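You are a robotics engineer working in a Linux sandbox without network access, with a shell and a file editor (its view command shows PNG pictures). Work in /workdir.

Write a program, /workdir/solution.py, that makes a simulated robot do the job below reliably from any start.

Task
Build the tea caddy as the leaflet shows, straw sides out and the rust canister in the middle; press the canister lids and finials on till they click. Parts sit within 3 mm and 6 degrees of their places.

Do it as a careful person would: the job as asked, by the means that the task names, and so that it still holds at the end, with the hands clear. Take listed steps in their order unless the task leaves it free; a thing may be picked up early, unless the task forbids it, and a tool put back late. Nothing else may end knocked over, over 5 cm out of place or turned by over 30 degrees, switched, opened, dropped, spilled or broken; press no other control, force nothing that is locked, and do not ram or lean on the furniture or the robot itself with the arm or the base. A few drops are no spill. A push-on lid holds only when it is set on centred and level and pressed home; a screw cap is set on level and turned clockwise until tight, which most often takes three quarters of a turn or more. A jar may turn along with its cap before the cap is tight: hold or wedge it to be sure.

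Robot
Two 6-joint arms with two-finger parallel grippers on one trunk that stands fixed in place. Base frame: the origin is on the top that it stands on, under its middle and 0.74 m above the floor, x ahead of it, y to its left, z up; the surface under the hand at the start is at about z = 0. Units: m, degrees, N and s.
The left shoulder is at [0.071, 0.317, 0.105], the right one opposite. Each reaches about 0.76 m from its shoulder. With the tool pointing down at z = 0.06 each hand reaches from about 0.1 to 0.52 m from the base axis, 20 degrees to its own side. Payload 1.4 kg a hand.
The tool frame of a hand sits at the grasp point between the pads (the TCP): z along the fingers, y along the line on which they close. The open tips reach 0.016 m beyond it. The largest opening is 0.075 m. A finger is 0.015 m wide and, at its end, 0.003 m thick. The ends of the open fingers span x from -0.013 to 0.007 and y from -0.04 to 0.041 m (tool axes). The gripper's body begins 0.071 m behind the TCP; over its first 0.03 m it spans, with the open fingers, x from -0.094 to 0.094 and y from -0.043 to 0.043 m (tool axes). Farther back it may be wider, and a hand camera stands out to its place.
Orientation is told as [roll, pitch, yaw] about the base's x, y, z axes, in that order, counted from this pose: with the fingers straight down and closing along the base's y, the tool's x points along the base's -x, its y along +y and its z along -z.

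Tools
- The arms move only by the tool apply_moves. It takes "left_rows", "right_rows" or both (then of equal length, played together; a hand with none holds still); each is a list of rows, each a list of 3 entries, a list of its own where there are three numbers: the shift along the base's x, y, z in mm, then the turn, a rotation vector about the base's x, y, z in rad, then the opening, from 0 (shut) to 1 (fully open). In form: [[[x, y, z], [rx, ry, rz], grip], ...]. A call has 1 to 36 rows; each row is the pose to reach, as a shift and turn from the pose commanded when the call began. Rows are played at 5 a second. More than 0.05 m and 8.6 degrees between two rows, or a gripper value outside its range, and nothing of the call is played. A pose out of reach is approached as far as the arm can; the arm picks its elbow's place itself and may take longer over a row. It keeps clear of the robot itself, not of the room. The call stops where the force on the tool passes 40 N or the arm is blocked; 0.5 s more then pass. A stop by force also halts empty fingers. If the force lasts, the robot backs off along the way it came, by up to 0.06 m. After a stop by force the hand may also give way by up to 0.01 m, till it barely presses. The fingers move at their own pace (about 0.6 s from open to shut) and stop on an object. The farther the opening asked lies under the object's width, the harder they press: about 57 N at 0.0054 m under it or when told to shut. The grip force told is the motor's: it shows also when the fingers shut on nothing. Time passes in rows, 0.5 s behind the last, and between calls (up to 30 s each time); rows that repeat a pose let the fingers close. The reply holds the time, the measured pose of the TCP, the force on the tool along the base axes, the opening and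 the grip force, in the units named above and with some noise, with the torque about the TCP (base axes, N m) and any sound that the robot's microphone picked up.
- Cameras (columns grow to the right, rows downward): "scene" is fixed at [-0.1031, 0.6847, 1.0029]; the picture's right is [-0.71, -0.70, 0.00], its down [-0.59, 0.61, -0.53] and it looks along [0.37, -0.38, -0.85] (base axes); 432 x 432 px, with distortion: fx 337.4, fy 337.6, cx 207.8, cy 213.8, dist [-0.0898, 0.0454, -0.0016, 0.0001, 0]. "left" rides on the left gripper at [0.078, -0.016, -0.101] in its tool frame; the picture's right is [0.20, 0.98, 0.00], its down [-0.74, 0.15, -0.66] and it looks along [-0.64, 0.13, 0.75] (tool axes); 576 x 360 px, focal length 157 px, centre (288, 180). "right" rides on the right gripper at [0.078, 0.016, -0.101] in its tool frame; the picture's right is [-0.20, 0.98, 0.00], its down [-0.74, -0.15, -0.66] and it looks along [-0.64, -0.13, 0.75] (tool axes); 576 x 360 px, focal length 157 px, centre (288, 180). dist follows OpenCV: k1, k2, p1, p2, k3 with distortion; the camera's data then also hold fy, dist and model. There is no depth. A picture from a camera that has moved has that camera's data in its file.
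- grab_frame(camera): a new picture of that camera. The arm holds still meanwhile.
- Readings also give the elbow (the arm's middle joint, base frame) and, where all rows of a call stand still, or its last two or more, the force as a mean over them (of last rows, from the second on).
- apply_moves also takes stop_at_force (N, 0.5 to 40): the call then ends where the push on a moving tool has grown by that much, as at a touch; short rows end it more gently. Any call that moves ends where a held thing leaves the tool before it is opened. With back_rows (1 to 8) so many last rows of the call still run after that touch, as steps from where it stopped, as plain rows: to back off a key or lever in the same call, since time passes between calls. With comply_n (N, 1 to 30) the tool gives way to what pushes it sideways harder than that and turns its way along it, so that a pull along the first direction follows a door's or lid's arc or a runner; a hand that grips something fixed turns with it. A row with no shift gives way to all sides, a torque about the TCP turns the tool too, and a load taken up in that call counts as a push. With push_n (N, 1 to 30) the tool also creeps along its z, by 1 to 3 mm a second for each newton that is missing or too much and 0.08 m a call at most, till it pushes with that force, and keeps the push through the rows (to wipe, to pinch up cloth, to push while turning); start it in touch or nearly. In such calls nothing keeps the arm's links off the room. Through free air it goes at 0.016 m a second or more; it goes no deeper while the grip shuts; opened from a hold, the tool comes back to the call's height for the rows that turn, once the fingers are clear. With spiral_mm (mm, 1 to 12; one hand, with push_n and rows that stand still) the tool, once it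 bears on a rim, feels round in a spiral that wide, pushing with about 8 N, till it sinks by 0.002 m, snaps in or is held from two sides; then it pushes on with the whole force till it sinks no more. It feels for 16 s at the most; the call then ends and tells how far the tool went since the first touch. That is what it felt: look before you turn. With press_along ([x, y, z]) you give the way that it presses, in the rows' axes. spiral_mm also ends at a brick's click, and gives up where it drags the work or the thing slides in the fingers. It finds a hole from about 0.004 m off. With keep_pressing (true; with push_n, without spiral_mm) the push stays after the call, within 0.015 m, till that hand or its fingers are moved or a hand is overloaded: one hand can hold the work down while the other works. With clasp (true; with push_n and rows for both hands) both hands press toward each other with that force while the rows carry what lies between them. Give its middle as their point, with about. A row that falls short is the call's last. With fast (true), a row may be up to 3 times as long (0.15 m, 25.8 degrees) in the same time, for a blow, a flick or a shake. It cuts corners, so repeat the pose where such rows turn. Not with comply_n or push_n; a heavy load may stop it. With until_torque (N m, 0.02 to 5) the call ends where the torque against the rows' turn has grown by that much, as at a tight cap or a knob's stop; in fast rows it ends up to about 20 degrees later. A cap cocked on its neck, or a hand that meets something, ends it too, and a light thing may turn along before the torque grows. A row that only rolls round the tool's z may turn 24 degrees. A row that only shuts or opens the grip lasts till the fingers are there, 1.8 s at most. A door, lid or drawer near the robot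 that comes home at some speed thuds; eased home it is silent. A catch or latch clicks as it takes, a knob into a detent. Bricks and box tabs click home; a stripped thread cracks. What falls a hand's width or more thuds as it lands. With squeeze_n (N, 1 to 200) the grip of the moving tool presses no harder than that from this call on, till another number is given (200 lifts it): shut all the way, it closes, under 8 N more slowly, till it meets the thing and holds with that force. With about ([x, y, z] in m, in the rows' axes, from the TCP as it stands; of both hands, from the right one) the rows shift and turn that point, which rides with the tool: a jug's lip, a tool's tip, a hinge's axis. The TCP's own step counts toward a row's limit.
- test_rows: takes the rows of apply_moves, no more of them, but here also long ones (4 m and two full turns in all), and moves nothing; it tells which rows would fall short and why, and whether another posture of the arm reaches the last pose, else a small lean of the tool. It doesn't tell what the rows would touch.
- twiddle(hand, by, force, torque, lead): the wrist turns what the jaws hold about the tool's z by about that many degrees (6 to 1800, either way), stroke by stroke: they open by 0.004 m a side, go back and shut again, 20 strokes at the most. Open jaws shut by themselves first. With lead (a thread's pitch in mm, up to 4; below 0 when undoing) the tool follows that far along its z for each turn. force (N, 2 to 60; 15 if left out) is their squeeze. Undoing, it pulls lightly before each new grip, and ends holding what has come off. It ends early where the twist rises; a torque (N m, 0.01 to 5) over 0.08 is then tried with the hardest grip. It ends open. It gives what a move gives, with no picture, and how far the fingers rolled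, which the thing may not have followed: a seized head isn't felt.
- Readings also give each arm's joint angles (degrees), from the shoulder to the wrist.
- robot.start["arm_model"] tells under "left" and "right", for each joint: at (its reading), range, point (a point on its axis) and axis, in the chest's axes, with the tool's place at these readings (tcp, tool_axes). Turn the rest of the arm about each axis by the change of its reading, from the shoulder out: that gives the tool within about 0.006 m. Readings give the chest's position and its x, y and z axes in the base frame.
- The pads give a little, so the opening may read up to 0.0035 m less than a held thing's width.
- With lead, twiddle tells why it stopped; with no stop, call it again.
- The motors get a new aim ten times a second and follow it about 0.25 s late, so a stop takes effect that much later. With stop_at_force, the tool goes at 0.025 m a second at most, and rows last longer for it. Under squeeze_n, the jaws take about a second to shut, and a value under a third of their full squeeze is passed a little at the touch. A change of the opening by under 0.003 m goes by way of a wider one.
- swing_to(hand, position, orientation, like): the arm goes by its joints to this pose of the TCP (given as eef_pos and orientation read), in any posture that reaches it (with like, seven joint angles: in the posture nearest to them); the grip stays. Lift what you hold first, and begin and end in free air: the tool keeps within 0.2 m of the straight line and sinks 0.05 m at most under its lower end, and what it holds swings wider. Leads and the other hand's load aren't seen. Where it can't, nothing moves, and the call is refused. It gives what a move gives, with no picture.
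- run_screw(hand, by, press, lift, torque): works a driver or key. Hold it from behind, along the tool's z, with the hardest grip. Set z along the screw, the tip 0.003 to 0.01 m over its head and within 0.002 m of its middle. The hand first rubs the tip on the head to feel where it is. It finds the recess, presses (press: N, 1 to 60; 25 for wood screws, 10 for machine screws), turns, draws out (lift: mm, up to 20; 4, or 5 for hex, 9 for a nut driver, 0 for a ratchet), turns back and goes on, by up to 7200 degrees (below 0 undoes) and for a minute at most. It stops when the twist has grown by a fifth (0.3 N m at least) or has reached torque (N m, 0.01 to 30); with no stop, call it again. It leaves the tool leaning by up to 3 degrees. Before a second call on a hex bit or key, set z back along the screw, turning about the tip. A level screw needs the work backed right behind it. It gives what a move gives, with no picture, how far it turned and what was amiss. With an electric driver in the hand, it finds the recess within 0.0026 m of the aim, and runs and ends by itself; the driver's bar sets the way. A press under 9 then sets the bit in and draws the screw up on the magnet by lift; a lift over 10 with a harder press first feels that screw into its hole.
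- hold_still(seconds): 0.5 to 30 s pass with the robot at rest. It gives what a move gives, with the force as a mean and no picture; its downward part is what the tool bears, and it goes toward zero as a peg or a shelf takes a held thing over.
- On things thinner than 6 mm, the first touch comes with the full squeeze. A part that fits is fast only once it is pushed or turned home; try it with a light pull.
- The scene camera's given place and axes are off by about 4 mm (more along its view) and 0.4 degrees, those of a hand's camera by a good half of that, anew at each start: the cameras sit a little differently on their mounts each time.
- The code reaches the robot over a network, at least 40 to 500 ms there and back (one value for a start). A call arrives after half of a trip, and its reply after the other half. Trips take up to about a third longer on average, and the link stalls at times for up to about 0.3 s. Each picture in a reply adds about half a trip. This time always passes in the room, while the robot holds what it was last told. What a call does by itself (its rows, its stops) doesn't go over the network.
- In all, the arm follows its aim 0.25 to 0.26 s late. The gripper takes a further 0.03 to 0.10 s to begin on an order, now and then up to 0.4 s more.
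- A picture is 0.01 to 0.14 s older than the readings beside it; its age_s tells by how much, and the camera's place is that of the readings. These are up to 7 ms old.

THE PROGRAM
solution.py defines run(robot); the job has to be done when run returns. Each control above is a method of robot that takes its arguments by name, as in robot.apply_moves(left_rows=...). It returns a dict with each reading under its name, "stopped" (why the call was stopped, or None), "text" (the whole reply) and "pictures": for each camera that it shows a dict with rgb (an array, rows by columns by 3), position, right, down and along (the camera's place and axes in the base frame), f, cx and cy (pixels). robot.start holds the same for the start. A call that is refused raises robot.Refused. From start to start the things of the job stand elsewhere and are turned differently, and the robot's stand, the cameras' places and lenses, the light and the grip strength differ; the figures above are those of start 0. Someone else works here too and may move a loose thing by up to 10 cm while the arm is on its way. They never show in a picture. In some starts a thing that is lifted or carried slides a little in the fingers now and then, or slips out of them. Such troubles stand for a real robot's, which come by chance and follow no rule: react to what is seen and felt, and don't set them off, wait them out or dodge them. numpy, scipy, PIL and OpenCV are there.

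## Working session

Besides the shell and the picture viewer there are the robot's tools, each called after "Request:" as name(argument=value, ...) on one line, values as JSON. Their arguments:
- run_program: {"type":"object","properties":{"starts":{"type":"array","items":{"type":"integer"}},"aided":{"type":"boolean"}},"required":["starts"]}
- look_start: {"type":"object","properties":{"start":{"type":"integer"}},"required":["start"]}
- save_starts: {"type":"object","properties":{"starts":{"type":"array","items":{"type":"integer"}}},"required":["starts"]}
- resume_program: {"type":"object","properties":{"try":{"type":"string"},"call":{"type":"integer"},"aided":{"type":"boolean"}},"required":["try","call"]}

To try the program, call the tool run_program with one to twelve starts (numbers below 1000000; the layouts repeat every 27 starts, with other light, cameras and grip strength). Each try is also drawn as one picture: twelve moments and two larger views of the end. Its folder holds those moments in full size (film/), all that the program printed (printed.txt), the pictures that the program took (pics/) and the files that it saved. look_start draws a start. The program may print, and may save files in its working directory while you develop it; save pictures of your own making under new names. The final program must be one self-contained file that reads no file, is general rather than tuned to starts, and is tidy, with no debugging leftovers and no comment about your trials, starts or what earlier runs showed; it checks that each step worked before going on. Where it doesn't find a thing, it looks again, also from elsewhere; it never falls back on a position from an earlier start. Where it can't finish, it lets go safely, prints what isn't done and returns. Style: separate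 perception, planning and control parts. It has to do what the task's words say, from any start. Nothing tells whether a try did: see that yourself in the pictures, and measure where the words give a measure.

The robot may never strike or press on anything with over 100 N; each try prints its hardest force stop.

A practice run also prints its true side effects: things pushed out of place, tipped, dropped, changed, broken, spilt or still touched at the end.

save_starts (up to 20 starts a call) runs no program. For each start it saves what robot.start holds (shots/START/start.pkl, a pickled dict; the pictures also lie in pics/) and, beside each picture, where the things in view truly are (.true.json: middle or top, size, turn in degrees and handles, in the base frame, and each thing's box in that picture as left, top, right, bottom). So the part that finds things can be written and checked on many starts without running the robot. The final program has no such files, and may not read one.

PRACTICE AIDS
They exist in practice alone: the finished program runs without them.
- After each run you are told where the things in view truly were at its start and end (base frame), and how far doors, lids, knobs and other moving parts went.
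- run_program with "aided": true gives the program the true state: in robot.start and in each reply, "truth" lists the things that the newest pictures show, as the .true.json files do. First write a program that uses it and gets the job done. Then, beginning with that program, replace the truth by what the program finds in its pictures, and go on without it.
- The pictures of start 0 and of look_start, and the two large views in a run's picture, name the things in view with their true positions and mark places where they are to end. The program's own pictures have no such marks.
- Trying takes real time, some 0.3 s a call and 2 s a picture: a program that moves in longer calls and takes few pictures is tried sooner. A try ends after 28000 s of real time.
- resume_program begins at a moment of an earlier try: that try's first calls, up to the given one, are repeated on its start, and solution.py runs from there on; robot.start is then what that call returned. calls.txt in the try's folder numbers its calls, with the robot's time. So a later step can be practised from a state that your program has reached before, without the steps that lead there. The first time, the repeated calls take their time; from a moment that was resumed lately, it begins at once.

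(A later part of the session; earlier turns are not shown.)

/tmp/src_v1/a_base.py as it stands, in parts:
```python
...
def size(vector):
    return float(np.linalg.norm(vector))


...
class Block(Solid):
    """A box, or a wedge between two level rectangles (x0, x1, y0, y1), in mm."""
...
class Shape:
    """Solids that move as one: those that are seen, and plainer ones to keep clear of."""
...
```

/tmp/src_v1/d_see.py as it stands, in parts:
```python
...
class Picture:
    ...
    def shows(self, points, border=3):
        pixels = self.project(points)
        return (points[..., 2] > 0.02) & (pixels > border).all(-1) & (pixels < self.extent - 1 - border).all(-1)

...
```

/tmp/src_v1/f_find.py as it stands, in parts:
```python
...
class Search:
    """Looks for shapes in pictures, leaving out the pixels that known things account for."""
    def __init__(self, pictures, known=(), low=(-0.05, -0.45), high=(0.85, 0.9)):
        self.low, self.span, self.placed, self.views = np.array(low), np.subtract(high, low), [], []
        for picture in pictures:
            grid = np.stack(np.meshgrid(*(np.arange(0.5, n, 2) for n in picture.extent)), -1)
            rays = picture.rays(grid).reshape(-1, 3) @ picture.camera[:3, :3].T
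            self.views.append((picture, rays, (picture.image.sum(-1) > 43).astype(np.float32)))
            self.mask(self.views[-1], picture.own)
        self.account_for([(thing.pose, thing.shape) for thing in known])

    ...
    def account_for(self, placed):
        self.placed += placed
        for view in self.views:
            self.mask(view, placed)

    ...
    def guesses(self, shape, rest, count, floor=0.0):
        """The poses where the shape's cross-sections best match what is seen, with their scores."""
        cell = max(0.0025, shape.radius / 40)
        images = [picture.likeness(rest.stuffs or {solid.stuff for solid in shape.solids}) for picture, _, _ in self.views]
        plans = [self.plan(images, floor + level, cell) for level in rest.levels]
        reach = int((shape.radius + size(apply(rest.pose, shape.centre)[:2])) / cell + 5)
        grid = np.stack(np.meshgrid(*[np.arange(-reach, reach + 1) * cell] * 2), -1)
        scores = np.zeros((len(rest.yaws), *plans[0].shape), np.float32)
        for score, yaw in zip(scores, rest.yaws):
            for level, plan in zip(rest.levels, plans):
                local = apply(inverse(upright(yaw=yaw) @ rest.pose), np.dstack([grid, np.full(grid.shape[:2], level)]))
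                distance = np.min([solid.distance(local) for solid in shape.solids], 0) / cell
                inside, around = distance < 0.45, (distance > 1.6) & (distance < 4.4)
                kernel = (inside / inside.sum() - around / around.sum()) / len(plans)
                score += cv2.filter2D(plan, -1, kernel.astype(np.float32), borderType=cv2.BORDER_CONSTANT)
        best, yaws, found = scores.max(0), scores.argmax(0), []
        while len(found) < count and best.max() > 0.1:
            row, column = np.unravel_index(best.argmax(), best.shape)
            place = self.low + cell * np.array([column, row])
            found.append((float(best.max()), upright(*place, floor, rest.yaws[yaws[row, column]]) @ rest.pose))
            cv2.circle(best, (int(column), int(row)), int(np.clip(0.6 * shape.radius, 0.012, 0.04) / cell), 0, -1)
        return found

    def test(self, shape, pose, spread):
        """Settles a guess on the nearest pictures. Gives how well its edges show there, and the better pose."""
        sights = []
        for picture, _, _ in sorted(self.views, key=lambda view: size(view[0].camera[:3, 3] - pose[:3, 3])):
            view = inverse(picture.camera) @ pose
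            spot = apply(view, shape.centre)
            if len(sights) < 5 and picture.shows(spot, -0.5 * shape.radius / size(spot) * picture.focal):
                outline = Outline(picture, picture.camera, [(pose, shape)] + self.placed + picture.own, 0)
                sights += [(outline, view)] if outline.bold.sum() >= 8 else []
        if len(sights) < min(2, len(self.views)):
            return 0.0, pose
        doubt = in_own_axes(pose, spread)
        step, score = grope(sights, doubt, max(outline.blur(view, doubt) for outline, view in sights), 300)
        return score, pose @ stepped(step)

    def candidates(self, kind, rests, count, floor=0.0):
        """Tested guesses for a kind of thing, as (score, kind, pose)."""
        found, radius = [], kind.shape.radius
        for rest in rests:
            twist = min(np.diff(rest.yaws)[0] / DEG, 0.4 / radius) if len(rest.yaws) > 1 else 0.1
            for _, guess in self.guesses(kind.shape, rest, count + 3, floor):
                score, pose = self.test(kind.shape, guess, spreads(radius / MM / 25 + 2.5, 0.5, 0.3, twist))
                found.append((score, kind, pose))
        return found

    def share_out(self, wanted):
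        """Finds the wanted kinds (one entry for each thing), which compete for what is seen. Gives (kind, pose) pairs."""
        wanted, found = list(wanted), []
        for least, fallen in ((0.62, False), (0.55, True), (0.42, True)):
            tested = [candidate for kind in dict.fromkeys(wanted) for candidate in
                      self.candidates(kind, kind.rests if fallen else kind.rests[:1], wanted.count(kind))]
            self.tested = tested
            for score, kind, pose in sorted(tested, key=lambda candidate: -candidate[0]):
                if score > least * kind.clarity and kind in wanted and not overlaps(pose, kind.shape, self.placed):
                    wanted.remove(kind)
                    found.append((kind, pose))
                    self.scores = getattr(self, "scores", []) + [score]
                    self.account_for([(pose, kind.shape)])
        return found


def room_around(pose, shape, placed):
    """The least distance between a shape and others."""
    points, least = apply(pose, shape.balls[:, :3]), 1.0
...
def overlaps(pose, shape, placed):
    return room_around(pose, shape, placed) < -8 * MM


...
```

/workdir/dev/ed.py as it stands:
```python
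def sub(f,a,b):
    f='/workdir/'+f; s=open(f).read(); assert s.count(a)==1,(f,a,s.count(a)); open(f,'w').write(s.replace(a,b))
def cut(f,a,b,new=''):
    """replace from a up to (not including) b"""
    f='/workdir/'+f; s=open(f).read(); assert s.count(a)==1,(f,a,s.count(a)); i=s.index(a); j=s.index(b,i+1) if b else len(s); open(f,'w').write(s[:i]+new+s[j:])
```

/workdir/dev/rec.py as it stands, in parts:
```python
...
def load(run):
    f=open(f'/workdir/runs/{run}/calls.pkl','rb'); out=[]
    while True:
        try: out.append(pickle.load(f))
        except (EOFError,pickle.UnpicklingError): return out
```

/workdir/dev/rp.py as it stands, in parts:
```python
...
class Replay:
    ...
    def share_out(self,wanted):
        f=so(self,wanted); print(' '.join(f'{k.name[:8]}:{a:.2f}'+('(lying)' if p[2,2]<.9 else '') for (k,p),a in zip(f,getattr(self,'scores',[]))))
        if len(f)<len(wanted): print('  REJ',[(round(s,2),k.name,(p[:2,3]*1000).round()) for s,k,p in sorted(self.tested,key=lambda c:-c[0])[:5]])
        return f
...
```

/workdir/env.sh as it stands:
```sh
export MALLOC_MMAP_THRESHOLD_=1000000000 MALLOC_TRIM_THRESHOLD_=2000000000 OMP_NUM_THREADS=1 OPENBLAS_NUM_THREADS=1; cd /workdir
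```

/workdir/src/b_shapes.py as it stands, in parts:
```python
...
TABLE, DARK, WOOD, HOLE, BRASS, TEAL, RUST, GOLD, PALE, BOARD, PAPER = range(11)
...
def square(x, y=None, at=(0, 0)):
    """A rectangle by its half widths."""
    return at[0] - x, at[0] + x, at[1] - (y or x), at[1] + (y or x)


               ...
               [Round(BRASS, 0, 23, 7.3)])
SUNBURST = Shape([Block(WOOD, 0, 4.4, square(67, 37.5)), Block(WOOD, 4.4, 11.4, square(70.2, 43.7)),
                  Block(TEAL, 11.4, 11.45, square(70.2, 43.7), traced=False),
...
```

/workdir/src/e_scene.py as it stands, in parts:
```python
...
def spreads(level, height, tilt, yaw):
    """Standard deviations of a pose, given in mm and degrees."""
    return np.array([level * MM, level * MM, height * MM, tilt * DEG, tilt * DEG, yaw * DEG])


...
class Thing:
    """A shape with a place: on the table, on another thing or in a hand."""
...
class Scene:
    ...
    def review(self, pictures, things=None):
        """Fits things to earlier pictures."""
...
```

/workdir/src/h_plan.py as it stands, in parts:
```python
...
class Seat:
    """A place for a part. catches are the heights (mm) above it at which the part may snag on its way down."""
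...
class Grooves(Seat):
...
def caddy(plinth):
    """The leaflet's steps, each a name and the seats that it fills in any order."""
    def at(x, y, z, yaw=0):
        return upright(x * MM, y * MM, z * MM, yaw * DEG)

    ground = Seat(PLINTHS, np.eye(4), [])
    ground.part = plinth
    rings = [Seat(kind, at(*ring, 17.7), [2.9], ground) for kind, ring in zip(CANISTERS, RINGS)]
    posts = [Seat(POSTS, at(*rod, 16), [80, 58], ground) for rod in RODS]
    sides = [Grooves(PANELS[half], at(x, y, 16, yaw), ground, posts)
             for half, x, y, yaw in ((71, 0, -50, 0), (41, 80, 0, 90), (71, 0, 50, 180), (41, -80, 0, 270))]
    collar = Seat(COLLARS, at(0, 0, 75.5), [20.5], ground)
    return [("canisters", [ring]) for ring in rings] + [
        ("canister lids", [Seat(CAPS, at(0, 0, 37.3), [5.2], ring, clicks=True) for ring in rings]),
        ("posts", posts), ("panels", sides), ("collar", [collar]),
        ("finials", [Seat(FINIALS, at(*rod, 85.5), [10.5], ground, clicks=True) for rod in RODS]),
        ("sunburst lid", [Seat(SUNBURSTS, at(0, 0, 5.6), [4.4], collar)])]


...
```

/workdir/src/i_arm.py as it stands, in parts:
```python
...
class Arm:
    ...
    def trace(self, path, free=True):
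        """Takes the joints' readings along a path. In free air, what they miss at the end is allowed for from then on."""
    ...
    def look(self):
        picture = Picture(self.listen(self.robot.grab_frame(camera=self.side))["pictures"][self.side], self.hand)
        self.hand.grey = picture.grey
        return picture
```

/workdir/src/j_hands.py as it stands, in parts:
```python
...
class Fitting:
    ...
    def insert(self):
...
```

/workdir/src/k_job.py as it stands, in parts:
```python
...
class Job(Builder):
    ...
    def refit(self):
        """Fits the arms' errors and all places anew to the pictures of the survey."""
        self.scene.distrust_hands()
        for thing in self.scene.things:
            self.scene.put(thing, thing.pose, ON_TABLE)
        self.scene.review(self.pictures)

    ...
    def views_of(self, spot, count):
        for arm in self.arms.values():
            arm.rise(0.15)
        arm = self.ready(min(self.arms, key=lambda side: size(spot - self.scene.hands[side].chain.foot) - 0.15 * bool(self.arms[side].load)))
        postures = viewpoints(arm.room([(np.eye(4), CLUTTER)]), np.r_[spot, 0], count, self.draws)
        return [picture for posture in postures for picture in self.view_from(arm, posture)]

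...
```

```bash
cd /workdir; cat src/j_hands.py src/k_job.py
```

```text
# =============================================================================
# Control: taking parts and setting them down
# =============================================================================

PARKED = np.array([-70, -25, 95, 75, 90, 0]) * DEG
PECKS = [(0, 0, 0)] * 2 + [(radius * MM * np.cos(a), radius * MM * np.sin(a), twist * DEG) for radius, twist, a in
                           zip([1] * 5 + [2] * 6, itertools.cycle((0, 0.5, -0.5)), np.arange(11) * 2.4)]


class Builder:
    """Takes parts, sets them down and presses them home, looking before and after each."""

    def __init__(self, robot):
        self.scene = Scene(robot.start)
        self.arms = {side: Arm(robot, self.scene, side) for side in self.scene.hands}

    def look(self, arm):
        picture = arm.look()
        if not arm.load:
            self.scene.observe(picture, [arm.hand.gripper])
        self.scene.observe(picture)
        return picture

    def confirm(self, arm, thing):
        """Looks whether a thing, and what the hand holds, are about where they are thought to be."""
        scene, picture, root = self.scene, self.look(arm), thing.root
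        for spread in (in_grip(3, 0.1, 3, 4, 0.3), in_grip(10, 0.1, 10, 15, 1)):
            if arm.load and arm.load.seen is False:
                scene.retry(picture, arm.load, arm.load, spread, arm.hand.pose)
                trace("slipped? %s" % arm.load.seen)
        if root is arm.load:
            return
        pile = scene.riding_on(root)
        for level in (3, 10):
            if scene.missed(root):
                plainest = max((thing for thing in pile if thing.seen is False), key=lambda thing: thing.showing)
                if scene.retry(picture, plainest, root, spreads(level, 0, 0, level / 2)):
                    scene.observe(picture, pile)
                trace("shifted? %s %s" % (root.kind.name, not scene.missed(root)))
        if scene.missed(root):
            raise Lost(root)

    def park(self, arm):
        if size(arm.hand.angles - PARKED) > 0.2:
            arm.travel(PARKED)

    def ready(self, side):
        """The arm of this side, with the other one out of its way."""
        for other in self.arms.values():
            if other.side != side:
                self.park(other)
        return self.arms[side]

    def take(self, arm, thing, grip):
        hand, kind = arm.hand, thing.kind

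        def tool(height):
            return withdrawn(off_the_table(thing.pose @ grip), height, thing.parent is not None)

        arm.opening = kind.width + 2 * Options.BERTH
        arm.reach(tool(Options.RISE), 0.125)
        self.confirm(arm, thing)
        trace("above", self, arm, thing, hand.pose)
        arm.reach(tool(Options.RISE))
        self.confirm(arm, thing)
        trace("take", self, arm, thing, tool(Options.RISE))
        arm.settle(tool(Options.RISE), 2 * MM)
        arm.slide(tool(0.002))
        self.confirm(arm, thing)
        trace("take0", self, arm, thing, tool(0))
        arm.settle(tool(0), 1.1 * MM)
        arm.grip(0)
        trace("gripped", self, arm, thing, tool(0))
        if not max(kind.width - 5 * MM, 0.4 * kind.width) < hand.width < kind.width + 2 * MM:
            arm.grip(kind.width + 2 * Options.BERTH)
            raise Lost(thing.root)
        local = inverse(hand.pose) @ thing.pose
        across = local[:3, :3] @ grip[:3, 1]
        local = nudged(local @ grip, np.r_[0, 0, 0, np.cross(across, (0, 1, 0))])
        local[1, 3] = 0
        upward = thing.parent is not None
        self.scene.put(thing, hand.pose @ local @ inverse(grip), in_grip(0.6, 0.25, 0.5, 0.7, 0.4), hand, hand.pose)
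        arm.load, arm.idle_droop = thing, arm.droop
        arm.slide(raised(hand.pose, 0.006), 0.003, free=False)
        arm.slide(withdrawn(hand.pose, 0.02, upward), 0.006)
        self.look(arm)
        trace("lifted", self, arm, thing, hand.pose)

    def set_down(self, arm, seat):
        """Puts the held thing on a seat, lets go, and notes whether it sits there."""
        fitting = Fitting(self, arm, seat)
        fitting.approach()
        fitting.insert()
        thing = seat.part = self.release(arm, seat.base)
        miss = inverse(seat.pose) @ thing.pose @ inverse(fitting.spin)
        trace("off seat", self, arm, thing, gap(np.eye(4), miss))
        seat.done = seat.clicks or size(miss[:3, 3]) < 3 * MM
        if seat.done and seat.on:
            pose = seat.pose @ upright(*np.clip(miss[:2, 3], -MM, MM), 0, yaw_of(miss)) @ fitting.spin
            self.scene.put(thing, pose, spreads(0.35, 0.15, 0.25, 1), seat.base)

    def release(self, arm, base=None):
        thing, arm.clicked = arm.let_go(), False
        arm.opening = min(thing.kind.width + 2 * Options.GAP, OPEN)
        arm.play([arm.hand.angles + arm.droop])
        self.scene.put(thing, thing.pose, spreads(0.6, 1, 1, 1.5) if base else spreads(1, 1, 1, 1.5), base)
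        trace("opened", self, arm, thing, arm.hand.pose)
        arm.slide(raised(arm.hand.pose, 0.03), 0.008)
        self.look(arm)
        trace("left", self, arm, thing, arm.hand.pose)
        return thing


class Fitting:
    """Brings a held part down onto its seat. Where it snags, it is lifted, looked at and tried a little aside."""

    def __init__(self, builder, arm, seat):
        self.builder, self.scene, self.arm, self.seat, self.part, self.spin = builder, builder.scene, arm, seat, arm.load, None

    def tool(self, height, peck=(0, 0, 0)):
        """The pose of the tool with the part at this height over its seat, shifted and turned by the peck."""
        goal = self.seat.entry if height > 0.03 else self.seat.pose
        return raised(goal @ upright(*peck[:2], 0, peck[2]) @ self.spin, height) @ inverse(self.part.local)

    @property
    def height(self):
        return self.part.pose[2, 3] - (self.seat.pose @ self.spin)[2, 3]

    def check(self, slide):
        """Looks at the part and the seat, allowing for the part having slid so far (mm) in the fingers."""
        self.scene.loosen(self.part, in_grip(slide, 0, slide, slide, slide / 5), self.arm.hand.pose)
        self.builder.confirm(self.arm, self.seat.base or self.part)

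    def press(self, force):
        self.arm.press(force, apply(self.part.pose, self.part.shape.centre))
        trace("press %d" % force, self.builder, self.arm, self.part, self.tool(0))

    def approach(self):
        for _ in range(3):
            self.spin = best_spin(self.scene, self.part, self.seat)
            if self.spin is None:
                raise Trouble("the " + self.part.kind.name + " is held so that it cannot be put in")
            meant = self.tool(0)
            self.arm.reach(self.tool(self.seat.hover), meant[2, 3] - self.seat.pose[2, 3] + (0.11 if self.seat.on else 0.06))
            self.check(0.8)
            trace("above", self.builder, self.arm, self.part, self.arm.hand.pose)
            if size(gap(meant, self.tool(0)) * (1, 1, 1, 0.2, 0.2, 0.2)) < 0.01:
                break
        self.arm.reach(self.tool(self.seat.hover))

    def insert(self):
        for catch in self.seat.catches:
            if not any(self.enter(catch, peck, again > 0) for again, peck in enumerate(PECKS)):
                raise Trouble("the " + self.part.kind.name + " does not go in")
        if not self.seat.on:
            self.arm.slide(self.tool(0.003), 0.005)
            self.arm.slide(self.tool(-0.001), 0.002, free=False)
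        self.press(0.5)
        self.builder.look(self.arm)
        trace("seated", self.builder, self.arm, self.part, self.tool(0))

    def enter(self, catch, peck, again):
        """One try at passing a catch; after the last catch, at going home."""
        arm, free = self.arm, catch == self.seat.catches[0]
        if again:
            self.scene.loosen(self.seat.base.root, spreads(0.3, 0, 0, 0.2))
            arm.slide(raised(arm.hand.pose, catch + 0.003 - self.height), 0.003, free=False)
        if again or free:
            arm.slide(self.tool(catch + 0.004, peck), 0.004, free)
            self.check(0.2)
            trace("entry", self.builder, arm, self.part, self.tool(catch + 0.004, peck))
        feet = apply(self.part.local @ inverse(self.spin), self.part.kind.feet)
        arm.settle(self.tool(catch + 0.003, peck), 0.8 * MM, feet, 4 if free else 1, free)
        trace("entry2", self.builder, arm, self.part, self.tool(catch + 0.003, peck))
        passed = max(catch - 0.0025, catch / 2)
        arm.slide(self.tool(catch - 0.006, peck), 0.002, free=False)
        trace("down %.1f" % (catch / MM), self.builder, arm, self.part, self.tool(catch))
        if self.height > passed and not arm.clicked:
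            self.press(3)
        if self.height > passed and not arm.clicked:
            self.builder.look(arm)
            trace("stuck", self.builder, arm, self.part, self.tool(catch))
            return False
        return catch > self.seat.catches[-1] or self.go_home()

    def go_home(self):
        arm, seat = self.arm, self.seat
        if self.height > 0.006:
            arm.slide(self.tool(0.003), 0.004, free=False)
            trace("down 3", self.builder, arm, self.part, self.tool(0))
        if self.height > 0.001 and not arm.clicked:
            arm.slide(self.tool(-0.002), 0.002, free=False)
            trace("down -2", self.builder, arm, self.part, self.tool(0))
        for force in (4, 8, 13, 19) if seat.clicks else (3, 6):
            if not arm.clicked and (seat.clicks or self.height > 1.5 * MM):
                self.press(force)
                self.scene.loosen(seat.base.root, spreads(0.3, 0, 0, 0.2))
        if seat.clicks and not arm.clicked:
            self.press(0)
        return arm.clicked if seat.clicks else self.height < 2.5 * MM


# =============================================================================
# The job
# =============================================================================

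VIEWS = [("left", posture) for posture in (
    (-90, -20, 100, 80, 40, 80), (-60, -10, 110, 70, 50, 100), (-40, -10, 90, 80, 40, 100), (-40, -20, 120, 80, 50, 80),
    (20, -20, 100, 80, 100, 50), (50, -30, 100, 70, 100, -100), (-20, 10, 90, 80, 130, -80), (-70, -20, 100, 80, 70, -80))] \
    + [("right", posture) for posture in (
        (20, 0, 90, 80, 40, 20), (-60, 0, 100, 80, 40, 100), (-30, -30, 110, 70, 60, -90), (70, -10, 100, 80, 130, -100))]
ON_TABLE = spreads(3, 0.05, 0.03, 2)


class Job(Builder):
    def __init__(self, robot):
        super().__init__(robot)
        self.pictures, self.plinth, self.steps = [], None, None
        self.lost, self.errand, self.draws = [], None, np.random.default_rng(0)

    def refit(self):
        """Fits the arms' errors and all places anew to the pictures of the survey."""
        self.scene.distrust_hands()
        for thing in self.scene.things:
            self.scene.put(thing, thing.pose, ON_TABLE)
        self.scene.review(self.pictures)

    def find(self, kinds):
        found = Search(self.pictures, self.scene.things).share_out(kinds)
        things = [self.scene.put(Thing(kind), pose, ON_TABLE) for kind, pose in found]
        self.refit()
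        return things

    def take_bearings(self):
        guesses = [(*guess, picture) for picture in self.pictures for guess in Search([picture]).guesses(PLINTH, PLINTHS.rests[0], 1)]
        _, pose, first = max(guesses, key=lambda guess: guess[0])
        self.plinth = self.scene.put(Thing(PLINTHS), pose, spreads(12, 0.05, 0.03, 5))
        self.scene.review([first] + self.pictures)
        self.refit()
        self.find([LEAFLETS])

    def view_from(self, arm, posture):
        """A list with the picture from this posture, or an empty one if there is no way there."""
        if arm.hand.pose[2, 3] < 0.14:
            arm.rise(0.17)
        try:
            arm.travel(posture, [(np.eye(4), CLUTTER)])
        except Lost:
            raise
        except Trouble as trouble:
            trace("skip view %s" % trouble)
            return []
        return [self.look(arm)]

    def views_of(self, spot, count):
        for arm in self.arms.values():
            arm.rise(0.15)
        arm = self.ready(min(self.arms, key=lambda side: size(spot - self.scene.hands[side].chain.foot) - 0.15 * bool(self.arms[side].load)))
        postures = viewpoints(arm.room([(np.eye(4), CLUTTER)]), np.r_[spot, 0], count, self.draws)
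        return [picture for posture in postures for picture in self.view_from(arm, posture)]

    def survey(self):
        for side, posture in VIEWS:
            self.pictures += self.view_from(self.arms[side], np.array(posture) * DEG)
            if len(self.pictures) == 4:
                self.take_bearings()
        self.refit()
        self.find([COLLARS, SUNBURSTS, FULL_RACKS])
        self.find(CANISTERS + [CAPS] * 3 + [POSTS] * 4 + [FINIALS] * 4)
        for thing in list(self.scene.things):
            if thing.kind is LEAFLETS:
                walls = [thing.pose @ upright(0.19), wall_beyond(self.pictures, thing.pose @ upright(-0.3, 0.3, 0, np.pi / 2))]
                self.scene.walls = [(pose, WALL) for pose in walls if pose is not None]
            if thing.kind is FULL_RACKS:
                thing.kind, thing.shape = RACKS, RACK
                for half, y, z in SLOTS:
                    self.scene.put(Thing(PANELS[half]), thing.pose @ upright(0, y * MM, z * MM), spreads(0.7, 0.2, 0.5, 0.5), thing)
        self.steps = caddy(self.plinth)
        trace("found %d" % len(self.scene.things))

    def look_for(self, thing):
        """Finds a thing again that is not where it was: near there first, then farther afield."""
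        scene, spot, pictures = self.scene, thing.pose[:2, 3], []
        pile, kind = scene.riding_on(thing), thing.kind
        if kind is RACKS and len(pile) > 1:
            kind = rack_with([slot for slot in SLOTS if any(abs(other.local[1, 3] - slot[1] * MM) < 0.01 for other in pile[1:])])
        scene.things = [other for other in scene.things if other not in pile]
        try:
            for span, count in ((0.14, 3), (0.25, 3), (0.5, 4)):
                pictures += self.views_of(spot, count)
                for _, pose in Search(pictures, scene.things, spot - span, spot + span).share_out([kind]):
                    scene.things += pile
                    scene.put(thing, pose, ON_TABLE)
                    scene.review(pictures, pile)
                    trace("found again %s at %s from %s" % (kind.name, pose[:3, 3] / MM, spot / MM))
                    return
        finally:
            scene.things += [other for other in pile if other not in scene.things]
        raise Trouble("the " + kind.name + " is nowhere to be seen")

    def put_aside(self, arm):
        """Frees a hand by setting what it holds on the open table."""
        arm.rise(0.15)
        for pose in itertools.islice(free_places(self.scene, arm.load, [arm.side]), 60):
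            seat = Seat(arm.load.kind, pose, [])
            if best_spin(self.scene, arm.load, seat) is not None:
                return self.set_down(arm, seat)
        raise Trouble("no place for the " + arm.load.kind.name)

    def advance(self, seats):
        """Makes one move towards filling these seats."""
        if self.lost:
            self.look_for(self.lost[-1])
            self.lost.pop()
            return
        for arm in self.arms.values():
            if arm.load:
                seat, self.errand = self.errand, None
                return self.set_down(arm, seat) if seat else self.put_aside(arm)
        trace("checkpoint", self)
        astray = [seat for seat in seats if seat.part]
        used = [seat.part for _, others in self.steps for seat in others]
        things = [thing for thing in self.scene.things if thing not in used and any(thing.kind is seat.kind for seat in seats)]
        move = plan(self.scene, [astray[0].part], astray[:1]) if astray else plan(self.scene, things, seats)
        trace("move", self, move)
        if move is None:
            raise Trouble("neither hand can bring the part to its place")
        self.take(self.ready(move.side), move.thing, move.grip)
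        self.errand = move.seat
        for seat in astray[:1]:
            seat.part = None

    def build(self):
        for name, seats in self.steps:
            troubles = 0
            while not all(seat.done for seat in seats):
                errand = self.errand
                try:
                    self.advance([seat for seat in seats if not seat.done])
                except Trouble as trouble:
                    trace("TROUBLE %s" % trouble)
                    troubles += 1
                    if troubles > 3:
                        raise
                    if isinstance(trouble, Lost):
                        self.lost += [trouble.thing] * (trouble.thing not in self.lost)
                        self.errand = errand
        trace("checkpoint", self)
        for arm in self.arms.values():
            self.park(arm)


def run(robot):
    job = Job(robot)
    job.survey()
    job.build()
```

```bash
cd /workdir; cat src/c_kin.py; cat dev/tr.py dev/core.py dev/ed.py dev/rp.py dev/lg.sh; cat solution.py; ls dev runs
```

```text
# =============================================================================
# Kinematics
# =============================================================================

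JOINTS = [0, 1, 3, 4, 5, 6]


class Chain:
    """One arm's joints, from the robot's own model. All methods take stacks of poses or joint angles."""

    def __init__(self, start, side):
        model, chest = start["arm_model"][side], np.array(start["chest position"])
        self.rest = np.radians(model["at"])[JOINTS]
        self.low, self.high = np.radians(model["range"])[JOINTS].T
        self.points = np.array(model["point"])[JOINTS] + chest
        self.axes = unit(np.array(model["axis"])[JOINTS])
        self.tool = frame(Rotation.from_matrix(np.transpose(model["tool_axes"])).as_matrix(), model["tcp"] + chest)
        p, a = self.points, self.axes
        self.foot = p[0, :2]
        self.wrist = apply(inverse(self.tool), p[5] + a[5] * ((p[4] - p[5]) @ a[5]))
        self.links = [size(p[2] - p[1]), size(p[3] - p[2]), size(apply(self.tool, self.wrist) - p[3])]
        self.shoulder = size(p[1, :2] - self.foot), p[1, 2]
        self.zero = self._bends(self.tool[None])[0][0]
        probes = self.forward(self.rest + 0.02 * np.eye(6))[0]
        self.sense = np.sign(np.diag(wrap(self._bends(probes)[0] - self.zero)))

    def forward(self, angles):
        """The tool's poses, and the points and axes of the joints."""
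        angles = np.atleast_2d(angles)
        pose = np.tile(np.eye(4), (len(angles), 1, 1))
        points, axes = [], []
        for point, axis, angle in zip(self.points, self.axes, (angles - self.rest).T):
            points.append(pose[:, :3, :3] @ point + pose[:, :3, 3])
            axes.append(pose[:, :3, :3] @ axis)
            k = np.zeros((4, 4))
            k[:3, :3], k[:3, 3] = skew(axis), np.cross(point, axis)
            pose = pose @ (np.eye(4) + np.sin(angle)[:, None, None] * k + (1 - np.cos(angle))[:, None, None] * (k @ k))
        return pose @ self.tool, np.stack(points, 1), np.stack(axes, 1)

    def _bends(self, poses):
        """The joints' geometric angles, and how far the arm is from fully stretched."""
        x, z = poses[:, :3, 0], poses[:, :3, 2]
        wrist = poses[:, :3, :3] @ self.wrist + poses[:, :3, 3]
        offset = wrist[:, :2] - self.foot
        swing = np.arctan2(offset[:, 1], offset[:, 0])
        out = np.c_[np.cos(swing), np.sin(swing), np.zeros(len(poses))]
        across = np.cross((0, 0, 1), out)
        pitch = np.arctan2((z * out).sum(1), -z[:, 2])
        sway = np.arcsin(np.clip((z * across).sum(1), -1, 1))
        hinge = unit(np.cross(across, z))
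        roll = np.arctan2((np.cross(hinge, x) * z).sum(1), (hinge * x).sum(1))
        upper, fore, last = self.links
        r = np.linalg.norm(offset, axis=1) - last * np.sin(pitch) - self.shoulder[0]
        h = wrist[:, 2] + last * np.cos(pitch) - self.shoulder[1]
        cosine = (r * r + h * h - upper ** 2 - fore ** 2) / (2 * upper * fore)
        elbow = np.arccos(np.clip(cosine, -1, 1))
        lift = np.arctan2(h, r) + np.arctan2(fore * np.sin(elbow), upper + fore * np.cos(elbow))
        return np.c_[swing, lift, elbow, pitch - lift + elbow, sway, roll], np.where(cosine < 1, elbow - 0.3, -cosine)

    def solve(self, poses):
        """The joint angles for these poses, and their least distance from a joint's end."""
        bends, stretch = self._bends(np.reshape(poses, (-1, 4, 4)))
        middle = (self.low + self.high) / 2
        angles = middle + wrap(self.rest + self.sense * (bends - self.zero) - middle)
        return angles, np.minimum(self.slack(angles), stretch)

    def slack(self, angles):
        return np.minimum(angles - self.low, self.high - angles).min(-1)
# tracing, recording and checkpoints for development runs
import core,pickle,copyreg,time,os,numpy as np,cv2,traceback
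from core import *
from rec import Rec,log
from dv import overlay
np.set_printoptions(linewidth=220,suppress=True,precision=1,floatmode='fixed')
KINDS={k.name:k for k in [v for v in vars(core).values() if isinstance(v,Kind)]+CANISTERS+list(PANELS.values())}
def kind_named(n): return KINDS[n]
copyreg.pickle(Kind,lambda k:(kind_named,(k.name,)))
R=None; LAST={}
_look=Arm.look
def look(self): p=_look(self); LAST[self.side]=p; p.n=R.n; return p
Arm.look=look
def sd(sc,a,b):
    n=len(sc.doubt); J=np.linalg.solve(pivot(a.pose[:3,3]),a.sway(n)-b.sway(n)); return np.sqrt(np.diag(J@sc.doubt@J.T))*np.r_[[1000]*3,[1/DEG]*3]
def trace(tag,job=None,arm=None,thing=None,pose=None):
    U=np.r_[[1000]*3,[1/DEG]*3]
    if tag=='checkpoint':
        rb={s:(a.robot,a.reply) for s,a in job.arms.items()}; P=job.pictures; job.pictures=[]
        for a in job.arms.values(): a.robot=None; a.reply={k:v for k,v in a.reply.items() if k!='pictures'}
        pickle.dump(job,open(f'cp{R.n}.pkl','wb')); job.pictures=P
        for s,a in job.arms.items(): a.robot,a.reply=rb[s]
        log(f'== checkpoint {R.n} t={max(a.reply["time"] for a in job.arms.values()):.0f} cpu={time.process_time():.0f} real={time.time()-T0:.0f}'); return
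    if tag=='move':
        m=arm; log('move',m and (m.side,m.thing.kind.name,(m.thing.pose[:3,3]*1000).round(),'to',(m.seat.pose[:3,3]*1000).round(),'relay'*(not m.seat.on),'cost %.1f lean %.0f'%(m.cost,np.degrees(np.arccos(-m.grip[2,2].clip(-1,1)))))); return
    if thing is None: log(R.n,tag); return
    if pose.shape==(6,): log(R.n,tag,pose*U); return
    h=arm.hand; e=gap(pose@thing.local,h.pose@thing.local) if arm.load is thing else gap(pose,h.pose); s=f'{R.n} {tag:9s} err {e*U} F {arm.force.round().astype(int)} w {h.width*1000:.1f}'
    p=LAST.get(arm.side)
    if p is not None and p.n==R.n:
        L=getattr(thing,'last',{}); s+=f" seen {thing.seen} {L.get('share',0):.2f}/{L.get('contrast',0):.2f}/{L.get('chi',0):.0f}/n{L.get('n',0)}"
        if arm.load is thing: s+=f" in {thing.local[:3,3]*1000} sd {sd(job.scene,thing,job.plinth)[:3]} pl {job.plinth.seen}"
        miss=[t.kind.name for t in job.scene.things if t.seen is False and size(t.pose[:3,3]-h.pose[:3,3])<.2]
        if miss: s+=' miss '+','.join(miss)
        os.makedirs('ov',exist_ok=True); cv2.imwrite(f'ov/{R.n:04d}.jpg',overlay(job.scene,p,4,apply(thing.pose,thing.shape.centre),70,[t for t in job.scene.bodies(p) if size(t.pose[:3,3]-h.pose[:3,3])<.2],f'{R.n} {tag}'),[1,92])
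        pickle.dump((p.n,arm.side,p.camera,h.pose,h.width,[(t.kind.name,t.pose,t is arm.load) for t in job.scene.things]),open('views.pkl','ab'))
    else:
        t=arm.reply['text']; extra=[l for l in t.split('\n') if not any(l.startswith(k) for k in ('time','left_','right_','chest'))]
        if extra: s+=' | '+' / '.join(extra)[:260]
    log(s)
core.trace=trace
def start(robot,resume=None,then=None):
    global R,T0
    R=Rec(robot); T0=time.time()
    try:
        if resume:
            job=pickle.load(open(f'/workdir/runs/{resume[0]}/cp{resume[1]}.pkl','rb')); R.n=resume[1]
            for a in job.arms.values(): a.robot=R
            for t in job.scene.things: t.shape=t.kind.shape
            for t in job.scene.members: t.__dict__.setdefault('quality',0)
        else: job=Job(R); job.survey()
        (then or Job.build)(job)
    except Exception: log(traceback.format_exc()); print(traceback.format_exc()[-300:])
import glob as _g
exec(compile(''.join(open(f).read() for f in sorted(_g.glob('/workdir/src/[a-z]_*.py'))),'/workdir/dev/_all.py','exec'))
def sub(f,a,b):
    f='/workdir/'+f; s=open(f).read(); assert s.count(a)==1,(f,a,s.count(a)); open(f,'w').write(s.replace(a,b))
def cut(f,a,b,new=''):
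    """replace from a up to (not including) b"""
    f='/workdir/'+f; s=open(f).read(); assert s.count(a)==1,(f,a,s.count(a)); i=s.index(a); j=s.index(b,i+1) if b else len(s); open(f,'w').write(s[:i]+new+s[j:])
# replays the survey of a run through the present perception
from dv import *
import core,tr
from rec import load
class Replay:
    def __init__(s,run): s.C=load(run); s.start=s.C[0][2]; s.i=0; s.Refused=Exception
    def apply_moves(s,**kw):
        j=s.i
        while s.C[j+1][0]=='apply_moves': j+=1
        side='left' if 'left_rows' in kw else 'right'
        while j>0 and not(s.C[j][0]=='apply_moves' and side+'_rows' in s.C[j][1]): j-=1
        return s.C[j][2]
    def grab_frame(s,camera):
        s.i+=1
        while s.C[s.i][0]!='grab_frame': s.i+=1
        return s.C[s.i][2]
def surveyed(run):
    core.trace=lambda *a:None; R=Replay(run); R.n=0; tr.R=R; job=Job(R)
    def view_from(arm,posture):
        rep=R.apply_moves(**{arm.side+'_rows':0}); job.scene.follow(arm.hand,arm.hand.read(rep)); return [job.look(arm)]
    job.view_from=view_from; return job
if __name__=='__main__':
    so=Search.share_out
    def share_out(self,wanted):
        f=so(self,wanted); print(' '.join(f'{k.name[:8]}:{a:.2f}'+('(lying)' if p[2,2]<.9 else '') for (k,p),a in zip(f,getattr(self,'scores',[]))))
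        if len(f)<len(wanted): print('  REJ',[(round(s,2),k.name,(p[:2,3]*1000).round()) for s,k,p in sorted(self.tested,key=lambda c:-c[0])[:5]])
        return f
    Search.share_out=share_out
    for run in sys.argv[1:]:
        print(run); job=surveyed(run); job.survey(); pickle.dump((job.scene,job.pictures),open(f'/tmp/sv_{run}.pkl','wb'))
# lg.sh run pattern: filtered log
sed -e 's/ | \(left\|right\) joints allow[^/]*//' -e 's/\.0, /,/g' -e 's/array//g' /workdir/runs/$1/log.txt | grep -E "${2:-.}" | cut -c1-${3:-190}
import sys; sys.path.insert(0,'/workdir/dev'); import tr
def run(robot): tr.start(robot)
dev:
G.pkl
__pycache__
ba.py
ba2.py
cl.py
collect2.py
core.py
crops.py
cs.py
d1.py
d2.py
dv.py
ed.py
ex.py
fa.py
fa2.py
fb.py
fc.py
fd.py
fg.py
fric1.py
fric2.py
geo.py
jt.py
kin.py
ks.py
lf.py
lg.sh
ov.py
pl.py
pnp.pkl
pnp2.pkl
pshapes.py
rec.py
rp.py
sv.py
t1.py
t2.py
t3.py
t4.py
t5.py
t6.py
t7.py
t8.py
t9.py
tr.py
tx.py
views.py

runs:
003_start0
004_start0
005_start1
005_start13
005_start3
006_start13
007_start13
008_start0
008_start18
008_start2
008_start21
008_start5
008_start9
009_start0
010_start0
010_start3
011_start0
012_start0
012_start3
013_start0
013_start1
013_start3
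013_start4
```

```bash
cd /workdir; . ./env.sh; cat dev/cl.py dev/dv.py dev/rec.py dev/ba2.py; ls shots | head -40; ls start0 start0/pics
```

```text
# closest recorded views of a kind, with the model drawn on: cl.py kindname out scale half run...
from dv import *
import tr
from rec import load
def views(run):
    V={}; f=open(f'/workdir/runs/{run}/views.pkl','rb')
    while True:
        try: v=pickle.load(f); V[v[0]]=v
        except EOFError: return V
class H:
    def __init__(s): s.reading=None; s.grey=np.full(3,1/3)
def frames(run):
    C=load(run); hs={'left':H(),'right':H()}
    for s in hs: hs[s].grey=Picture(C[0][2]['pictures'][s],hs[s]).grey
    for n,v in views(run).items():
        p=Picture(C[n][2]['pictures'][v[1]],hs[v[1]]); hs[v[1]].grey=p.grey
        yield n,p,v
def draw(p,cam,placed,idx,around,scale,half,label,dots=True):
    im=np.clip((p.image[...,::-1]/255.)**0.7*255,0,255).astype(np.uint8); im=cv2.resize(im,None,fx=scale,fy=scale,interpolation=cv2.INTER_CUBIC); lens=inverse(cam)
    for i in idx if dots else ():
        o=Outline(p,cam,placed,i,3.5)
        for uv in p.project(apply(lens@placed[i][0],o.points)):
            q=((uv+.5)*scale-.5).round().astype(int); cv2.rectangle(im,tuple(q),tuple(q+1),(255,0,255),-1)
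    u,v=p.project(apply(lens,around)).astype(int); u=np.clip(u,half,576-half); v=np.clip(v,half,360-half); im=im[(v-half)*scale:(v+half)*scale,(u-half)*scale:(u+half)*scale]
    im=np.ascontiguousarray(im[::-1,::-1]); cv2.putText(im,label,(3,14),0,.45,(0,255,255),1); return im
if __name__=='__main__':
    name,out,scale,half,count=sys.argv[1],sys.argv[2],int(sys.argv[3]),int(sys.argv[4]),int(sys.argv[5]); L=[]
    for run in sys.argv[6:]:
        for n,p,v in frames(run):
            placed=[(q,tr.KINDS[k].shape) for k,q,_ in v[5]]+[(v[3],gripper(v[4]*1000))]
            for i,(k,q,_) in enumerate(v[5]):
                c=apply(q,placed[i][1].centre); s=apply(inverse(v[2]),c)
                if k==name and p.shows(s,30) and size(s)<.3: L.append((len(Outline(p,v[2],placed,i))/size(s)**.5,run,n,p,v[2],placed,i,c))
    L.sort(key=lambda l:-l[0]); K=[]
    for l in L:
        if all(size(apply(inverse(l[5][l[6]][0]),l[4][:3,3])-apply(inverse(k[5][k[6]][0]),k[4][:3,3]))>.07 for k in K): K.append(l)
    tile([draw(p,cam,pl,[i],c,scale,half,f'{run} {n}') for _,run,n,p,cam,pl,i,c in K[:count]],3,f'/workdir/v/{out}.png')
# development helpers
import sys; sys.path.insert(0,'/workdir/dev')
from core import *
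import pickle,time
np.set_printoptions(linewidth=220,suppress=True,precision=2)
def tile(ims,cols,path):
    H=max(i.shape[0] for i in ims); W=max(i.shape[1] for i in ims); o=np.zeros((H*((len(ims)+cols-1)//cols),W*cols,3),np.uint8)
    for k,i in enumerate(ims): o[(k//cols)*H:(k//cols)*H+i.shape[0],(k%cols)*W:(k%cols)*W+i.shape[1]]=i
    cv2.imwrite(path,o)
def overlay(scene,pic,scale=2,around=None,half=40,things=None,label=''):
    im=np.clip((pic.image[...,::-1]/255.)**0.7*255,0,255).astype(np.uint8)
    im=cv2.resize(im,None,fx=scale,fy=scale,interpolation=cv2.INTER_CUBIC); lens=inverse(pic.hand.camera.pose)
    for t in things or scene.bodies(pic):
        try: o=scene.outline(pic,t)
        except Exception as e: continue
        if not len(o): continue
        off,cl=o.match(lens@t.pose,1.5)
        for uv,c,f in zip(pic.project(apply(lens@t.pose,o.points)),cl,off):
            p=((uv+.5)*scale-.5).round().astype(int)
            cv2.rectangle(im,tuple(p),tuple(p+(1 if scale>3 else 0)),(0,255,0) if c>0.15 and abs(f)<.9 else (255,0,255),-1)
    if around is not None:
        u,v=pic.project(apply(lens,around)).astype(int); u=np.clip(u,half,576-half); v=np.clip(v,half,360-half); im=im[(v-half)*scale:(v+half)*scale,(u-half)*scale:(u+half)*scale]
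    im=np.ascontiguousarray(im[::-1,::-1]); cv2.putText(im,label,(3,14),0,.45,(0,255,255),1); return im
def fake_reply(e,side):
    return {side+'_orientation':Rotation.from_matrix(e['R']@FINGERS_DOWN).as_euler('xyz',degrees=True),side+'_eef_pos':e['p'],side+'_gripper_width':e['w']}
def truth_pose(t): return upright(*t['centre'][:2],t['foot_top_z'][0],t['yaw']*DEG)
# records every call of a run (development only)
import pickle,time,cv2,numpy as np
def log(*a): print(*a,file=open('log.txt','a'))
class Rec:
    def __init__(s,robot):
        s._r=robot; s.start=robot.start; s.Refused=robot.Refused; s.n=0; s.f=open('calls.pkl','wb'); pickle.dump(('start',{},s.start),s.f)
    def __getattr__(s,name):
        def call(**kw):
            s.n+=1; t=time.time(); rep=getattr(s._r,name)(**kw); s.dt=time.time()-t
            pickle.dump((name,kw,{k:v for k,v in rep.items()}),s.f); s.f.flush(); return rep
        return call
def load(run):
    f=open(f'/workdir/runs/{run}/calls.pkl','rb'); out=[]
    while True:
        try: out.append(pickle.load(f))
        except (EOFError,pickle.UnpicklingError): return out
from ba import *
PRE={'p':'plinth','c':'tea can','l':'canister lid','o':'post','f':'finial','s':'sunburst','k':'collar','a':'panel','r':'rack'}
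def remap(a,b,P):
    if isinstance(a,Block):
        lo,hi,l2,h2=a.corners.min(0),a.corners.max(0),b.corners.min(0),b.corners.max(0); return l2+(P-lo)/(hi-lo)*(h2-l2)
    t=(P[:,2]-a.z[0])/(a.z[1]-a.z[0]); u=(P-a.foot)[:,:2]; r=np.linalg.norm(u,axis=1); u=u/r[:,None]
    return b.foot+np.c_[u*np.where(abs(r-a.bore)<1e-7,b.bore,b.r[0]+t*(b.r[1]-b.r[0]))[:,None],b.z[0]+t*(b.z[1]-b.z[0])]
def solve(G,replays,reach):
    keys=list(G); S=shapes(G); S2={k:shapes({**G,k:G[k]+.01}) for k in keys}; n=len(keys)
    H=np.zeros((n+1,n+1)); b=np.zeros(n+1); col={}
    def cb(sc,p):
        lens=inverse(p.hand.camera.pose)
        for t in sc.things:
            if t.seen is None or t.last['share']<.5 or t.name not in S: continue
            o=sc.outline(p,t); v=lens@t.pose
            if len(o)<12: continue
            off,cl=o.match(v,reach); J=o.slopes(v); D=np.zeros((len(o),n+1)); D[:,n]=o.outward
            for i,k in enumerate(keys):
                if PRE[k[0]] not in t.name: continue
                P=o.points.copy()
                for j in np.unique(o.solids): m=o.solids==j; P[m]=remap(S[t.name].solids[j],S2[k][t.name].solids[j],P[m])
                D[:,i]=(J[:,:3]*(P-o.points)).sum(1)/.01
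            w=cl/(1+(off/(.35*reach))**2)/.16/(1+len(o)/200); J=np.c_[J,o.outward]
            pr=np.r_[spreads(.4,.2,.15,.3),.08]**-2.
            Q=np.linalg.solve(J.T@(J*w[:,None])+np.diag(pr),(J*w[:,None]).T); D2=D-J@(Q@D)
            H[:]+=(D2*w[:,None]).T@D; b[:]+=(D2*w[:,None]).T@off
    replays(S,cb)
    x=np.linalg.solve(H+np.eye(n+1)*.5,b); sd=np.sqrt(np.diag(np.linalg.inv(H+np.eye(n+1)*.5)))
    for k,v in zip(keys,x): G[k]=round(float(G[k]+np.clip(1.4*v,-3,3)),2)
    print('swell',x[-1].round(3),' '.join(f'{k}={G[k]}' for k,s in zip(keys,sd) if s<1),flush=True)
if __name__=='__main__':
    for reach in (3,3,2,2,1.5,1.5):
        solve(G,lambda S,cb:[replay(r,s,S,cb) for r,s in RUNS],reach); pickle.dump(G,open('dev/G.pkl','wb'))
0
1
10
11
12
13
14
15
16
17
18
19
2
20
21
22
23
24
25
26
27
28
29
3
4
5
54
55
6
7
8
9
start0:
pics

start0/pics:
000_left.json
000_left.png
000_right.json
000_right.png
000_scene.json
000_scene.png
```

```bash
cd /workdir; . ./env.sh; python - <<'E'
import sys; sys.path.insert(0,'dev')
from ed import *
sub('src/b_shapes.py','''SUNBURST = Shape([Block(WOOD, 0, 4.4, square(67, 37.5)), Block(WOOD, 4.4, 11.4, square(70.2, 43.7)),''','''SUNBURST = Shape([Block(WOOD, 0, 7, square(67, 37.5)), Block(WOOD, 7, 11.4, square(70.2, 43.7)),''')
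sub('src/h_plan.py','Seat(SUNBURSTS, at(0, 0, 5.6), [4.4], collar)','Seat(SUNBURSTS, at(0, 0, 3), [7], collar)')
E
python - <<'E'
import json,glob
for f in glob.glob('/workdir/shots/0/pics/*scene.true.json')+glob.glob('/workdir/shots/0/*scene.true.json'):
    d=json.load(open(f))
    for t in (d if isinstance(d,list) else d.get('things',d)): 
        if any(k in str(t) for k in ('sunb','plinth','collar')): print(t)
E
time python dev/rp.py 013_start1 013_start0 2>&1 | cut -c1-400
```

```text
{'name': 'caddy plinth', 'centre': [0.337, 0.208, 0.048], 'size': [0.2, 0.14, 0.096], 'yaw': -24.0, 'tilt': 0, 'foot_top_z': [0.0, 0.096], 'box': [184, 167, 242, 223]}
{'name': 'caddy collar', 'centre': [0.302, -0.051, 0.005], 'size': [0.188, 0.128, 0.01], 'yaw': -91.0, 'tilt': 0, 'foot_top_z': [0.0, 0.01], 'box': [237, 147, 295, 194]}
{'name': 'sunburst lid', 'centre': [0.45, -0.014, 0.016], 'size': [0.141, 0.088, 0.031], 'yaw': -88.0, 'tilt': 0, 'foot_top_z': [0.0, 0.031], 'box': [211, 137, 251, 170]}
013_start1

  REJ [(0.0, 'leaflet', array([589.0, 255.0])), (0.0, 'leaflet', array([589.0, 297.0])), (0.0, 'leaflet', array([589.0, 214.0])), (0.0, 'leaflet', array([589.0, 172.0]))]
collar:0.87 rack of :0.55 sunburst:0.42
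canister:0.98 finial:0.97 canister:0.93 golden c:0.92 canister:0.92 finial:0.90 finial:0.89 finial:0.88 post:0.86 post:0.81 post:0.78 post:0.77 teal can:0.70 rust can:0.65
013_start0
leaflet:0.83
collar:0.64 rack of :0.49 sunburst:0.41
golden c:0.94 finial:0.92 finial:0.90 finial:0.86 post:0.85 teal can:0.84 rust can:0.79 post:0.75 canister:0.71 post:0.68 canister:0.68 post:0.67 canister:0.57
  REJ [(0.3, 'finial', array([326.0, 450.0])), (0.27, 'finial', array([320.0, 449.0])), (0.2, 'finial', array([308.0, 559.0])), (0.17, 'finial', array([310.0, 555.0])), (0.15, 'finial', array([320.0, 519.0]))]
real	1m11.177s
user	1m5.996s
sys	0m3.547s
```

```bash
cd /workdir; . ./env.sh; python - <<'E'
import sys; sys.path.insert(0,'dev')
from ed import *
sub('src/f_find.py','picture.shows(spot, -0.5 * shape.radius / size(spot) * picture.focal)','picture.shows(spot, -0.9 * shape.radius / size(spot) * picture.focal)')
sub('src/f_find.py','for _, guess in self.guesses(kind.shape, rest, count + 3, floor):','for _, guess in self.guesses(kind.shape, rest, count, floor):')
cut('src/f_find.py','''        wanted, found = list(wanted), []
''','''        return found


def room_around''','''        wanted, found = list(wanted), []
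        for least, fallen, spare in ((0.62, False, 3), (0.55, True, 5), (0.42, True, 10)):
            tested = [candidate for kind in dict.fromkeys(wanted) for candidate in
                      self.candidates(kind, kind.rests if fallen else kind.rests[:1], wanted.count(kind) + spare)]
            self.tested = tested
            self.doubtful = []
            for score, kind, pose in sorted(tested, key=lambda candidate: -candidate[0]):
                if kind in wanted and not overlaps(pose, kind.shape, self.placed):
                    if score < least * kind.clarity:
                        self.doubtful.append(pose[:2, 3])
                        continue
                    wanted.remove(kind)
                    found.append((kind, pose))
                    self.scores = getattr(self, "scores", []) + [score]
                    self.account_for([(pose, kind.shape)])
''')
sub('src/f_find.py','''        self.low, self.span, self.placed, self.views = np.array(low), np.subtract(high, low), [], []
''','''        self.low, self.span = np.array(low), np.subtract(high, low)
        self.placed, self.views, self.doubtful = [], [], []
''')
E
time python dev/rp.py 013_start1 013_start0 2>&1 | cut -c1-400
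```

```text
013_start1
leaflet:0.95
collar:0.88 rack of :0.55 sunburst:0.48
canister:0.98 finial:0.97 canister:0.94 golden c:0.93 finial:0.91 finial:0.91 canister:0.91 finial:0.88 post:0.86 post:0.81 post:0.77 post:0.77 teal can:0.70 rust can:0.66
013_start0
leaflet:0.92
collar:0.75 sunburst:0.59 rack of :0.52
golden c:0.96 canister:0.95 finial:0.92 finial:0.90 canister:0.90 canister:0.90 post:0.85 teal can:0.84 finial:0.83 post:0.83 finial:0.81 post:0.70 post:0.69 rust can:0.82
real	0m56.990s
user	0m56.289s
sys	0m1.381s
```

```bash
cd /workdir; . ./env.sh; python - <<'E'
import sys; sys.path.insert(0,'dev')
from ed import *
sub('src/k_job.py','''ON_TABLE = spreads(3, 0.05, 0.03, 2)
''','''ELSEWHERE = np.array([(0.45, 0.0), (0.4, 0.5), (0.4, -0.3), (0.62, 0.25), (0.2, 0.1), (0.2, 0.6)])
LARGE = [LEAFLETS, COLLARS, SUNBURSTS, FULL_RACKS]
SMALL = CANISTERS + [CAPS] * 3 + [POSTS] * 4 + [FINIALS] * 4
ON_TABLE = spreads(3, 0.05, 0.03, 2)
''')
cut('src/k_job.py','''    def find(self, kinds):''','''    def take_bearings''','''    def missing(self, kinds):
        kinds = list(kinds)
        for thing in self.scene.things:
            if thing.kind in kinds:
                kinds.remove(thing.kind)
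        return kinds

    def find(self, kinds):
        """Looks for those of these kinds that are still missing. Gives the spots that need a closer look."""
        if not self.missing(kinds):
            return []
        search = Search(self.pictures, self.scene.things)
        for kind, pose in search.share_out(self.missing(kinds)):
            self.scene.put(Thing(kind), pose, ON_TABLE)
        self.refit()
        return search.doubtful

''')
sub('src/k_job.py','''        self.find([COLLARS, SUNBURSTS, FULL_RACKS])
        self.find(CANISTERS + [CAPS] * 3 + [POSTS] * 4 + [FINIALS] * 4)
''','''        doubtful = self.find(LARGE) + self.find(SMALL)
        for spot in ELSEWHERE:
            if self.missing(LARGE + SMALL):
                trace("looking again for %s" % [kind.name for kind in self.missing(LARGE + SMALL)])
                for place in doubtful[:1] + [spot]:
                    self.pictures += self.views_of(place, 2)
                doubtful = self.find(LARGE) + self.find(SMALL)
''')
sub('src/k_job.py','''            for span, count in ((0.14, 3), (0.25, 3), (0.5, 4)):
                pictures += self.views_of(spot, count)
''','''            for place, span, count in [(spot, 0.14, 3), (spot, 0.25, 3)] + [(place, 0.5, 2) for place in ELSEWHERE]:
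                pictures += self.views_of(place, count)
''')
sub('src/k_job.py','Search(pictures, scene.things, spot - span, spot + span)','Search(pictures, scene.things, place - span, place + span)')
sub('src/k_job.py','''        self.scene.review([first] + self.pictures)
        self.refit()
''','''        self.scene.review([first] + self.pictures)
        self.refit()
''')
E
python -c "
import sys; sys.path.insert(0,'dev'); import core"
```

```text
(no output)
```

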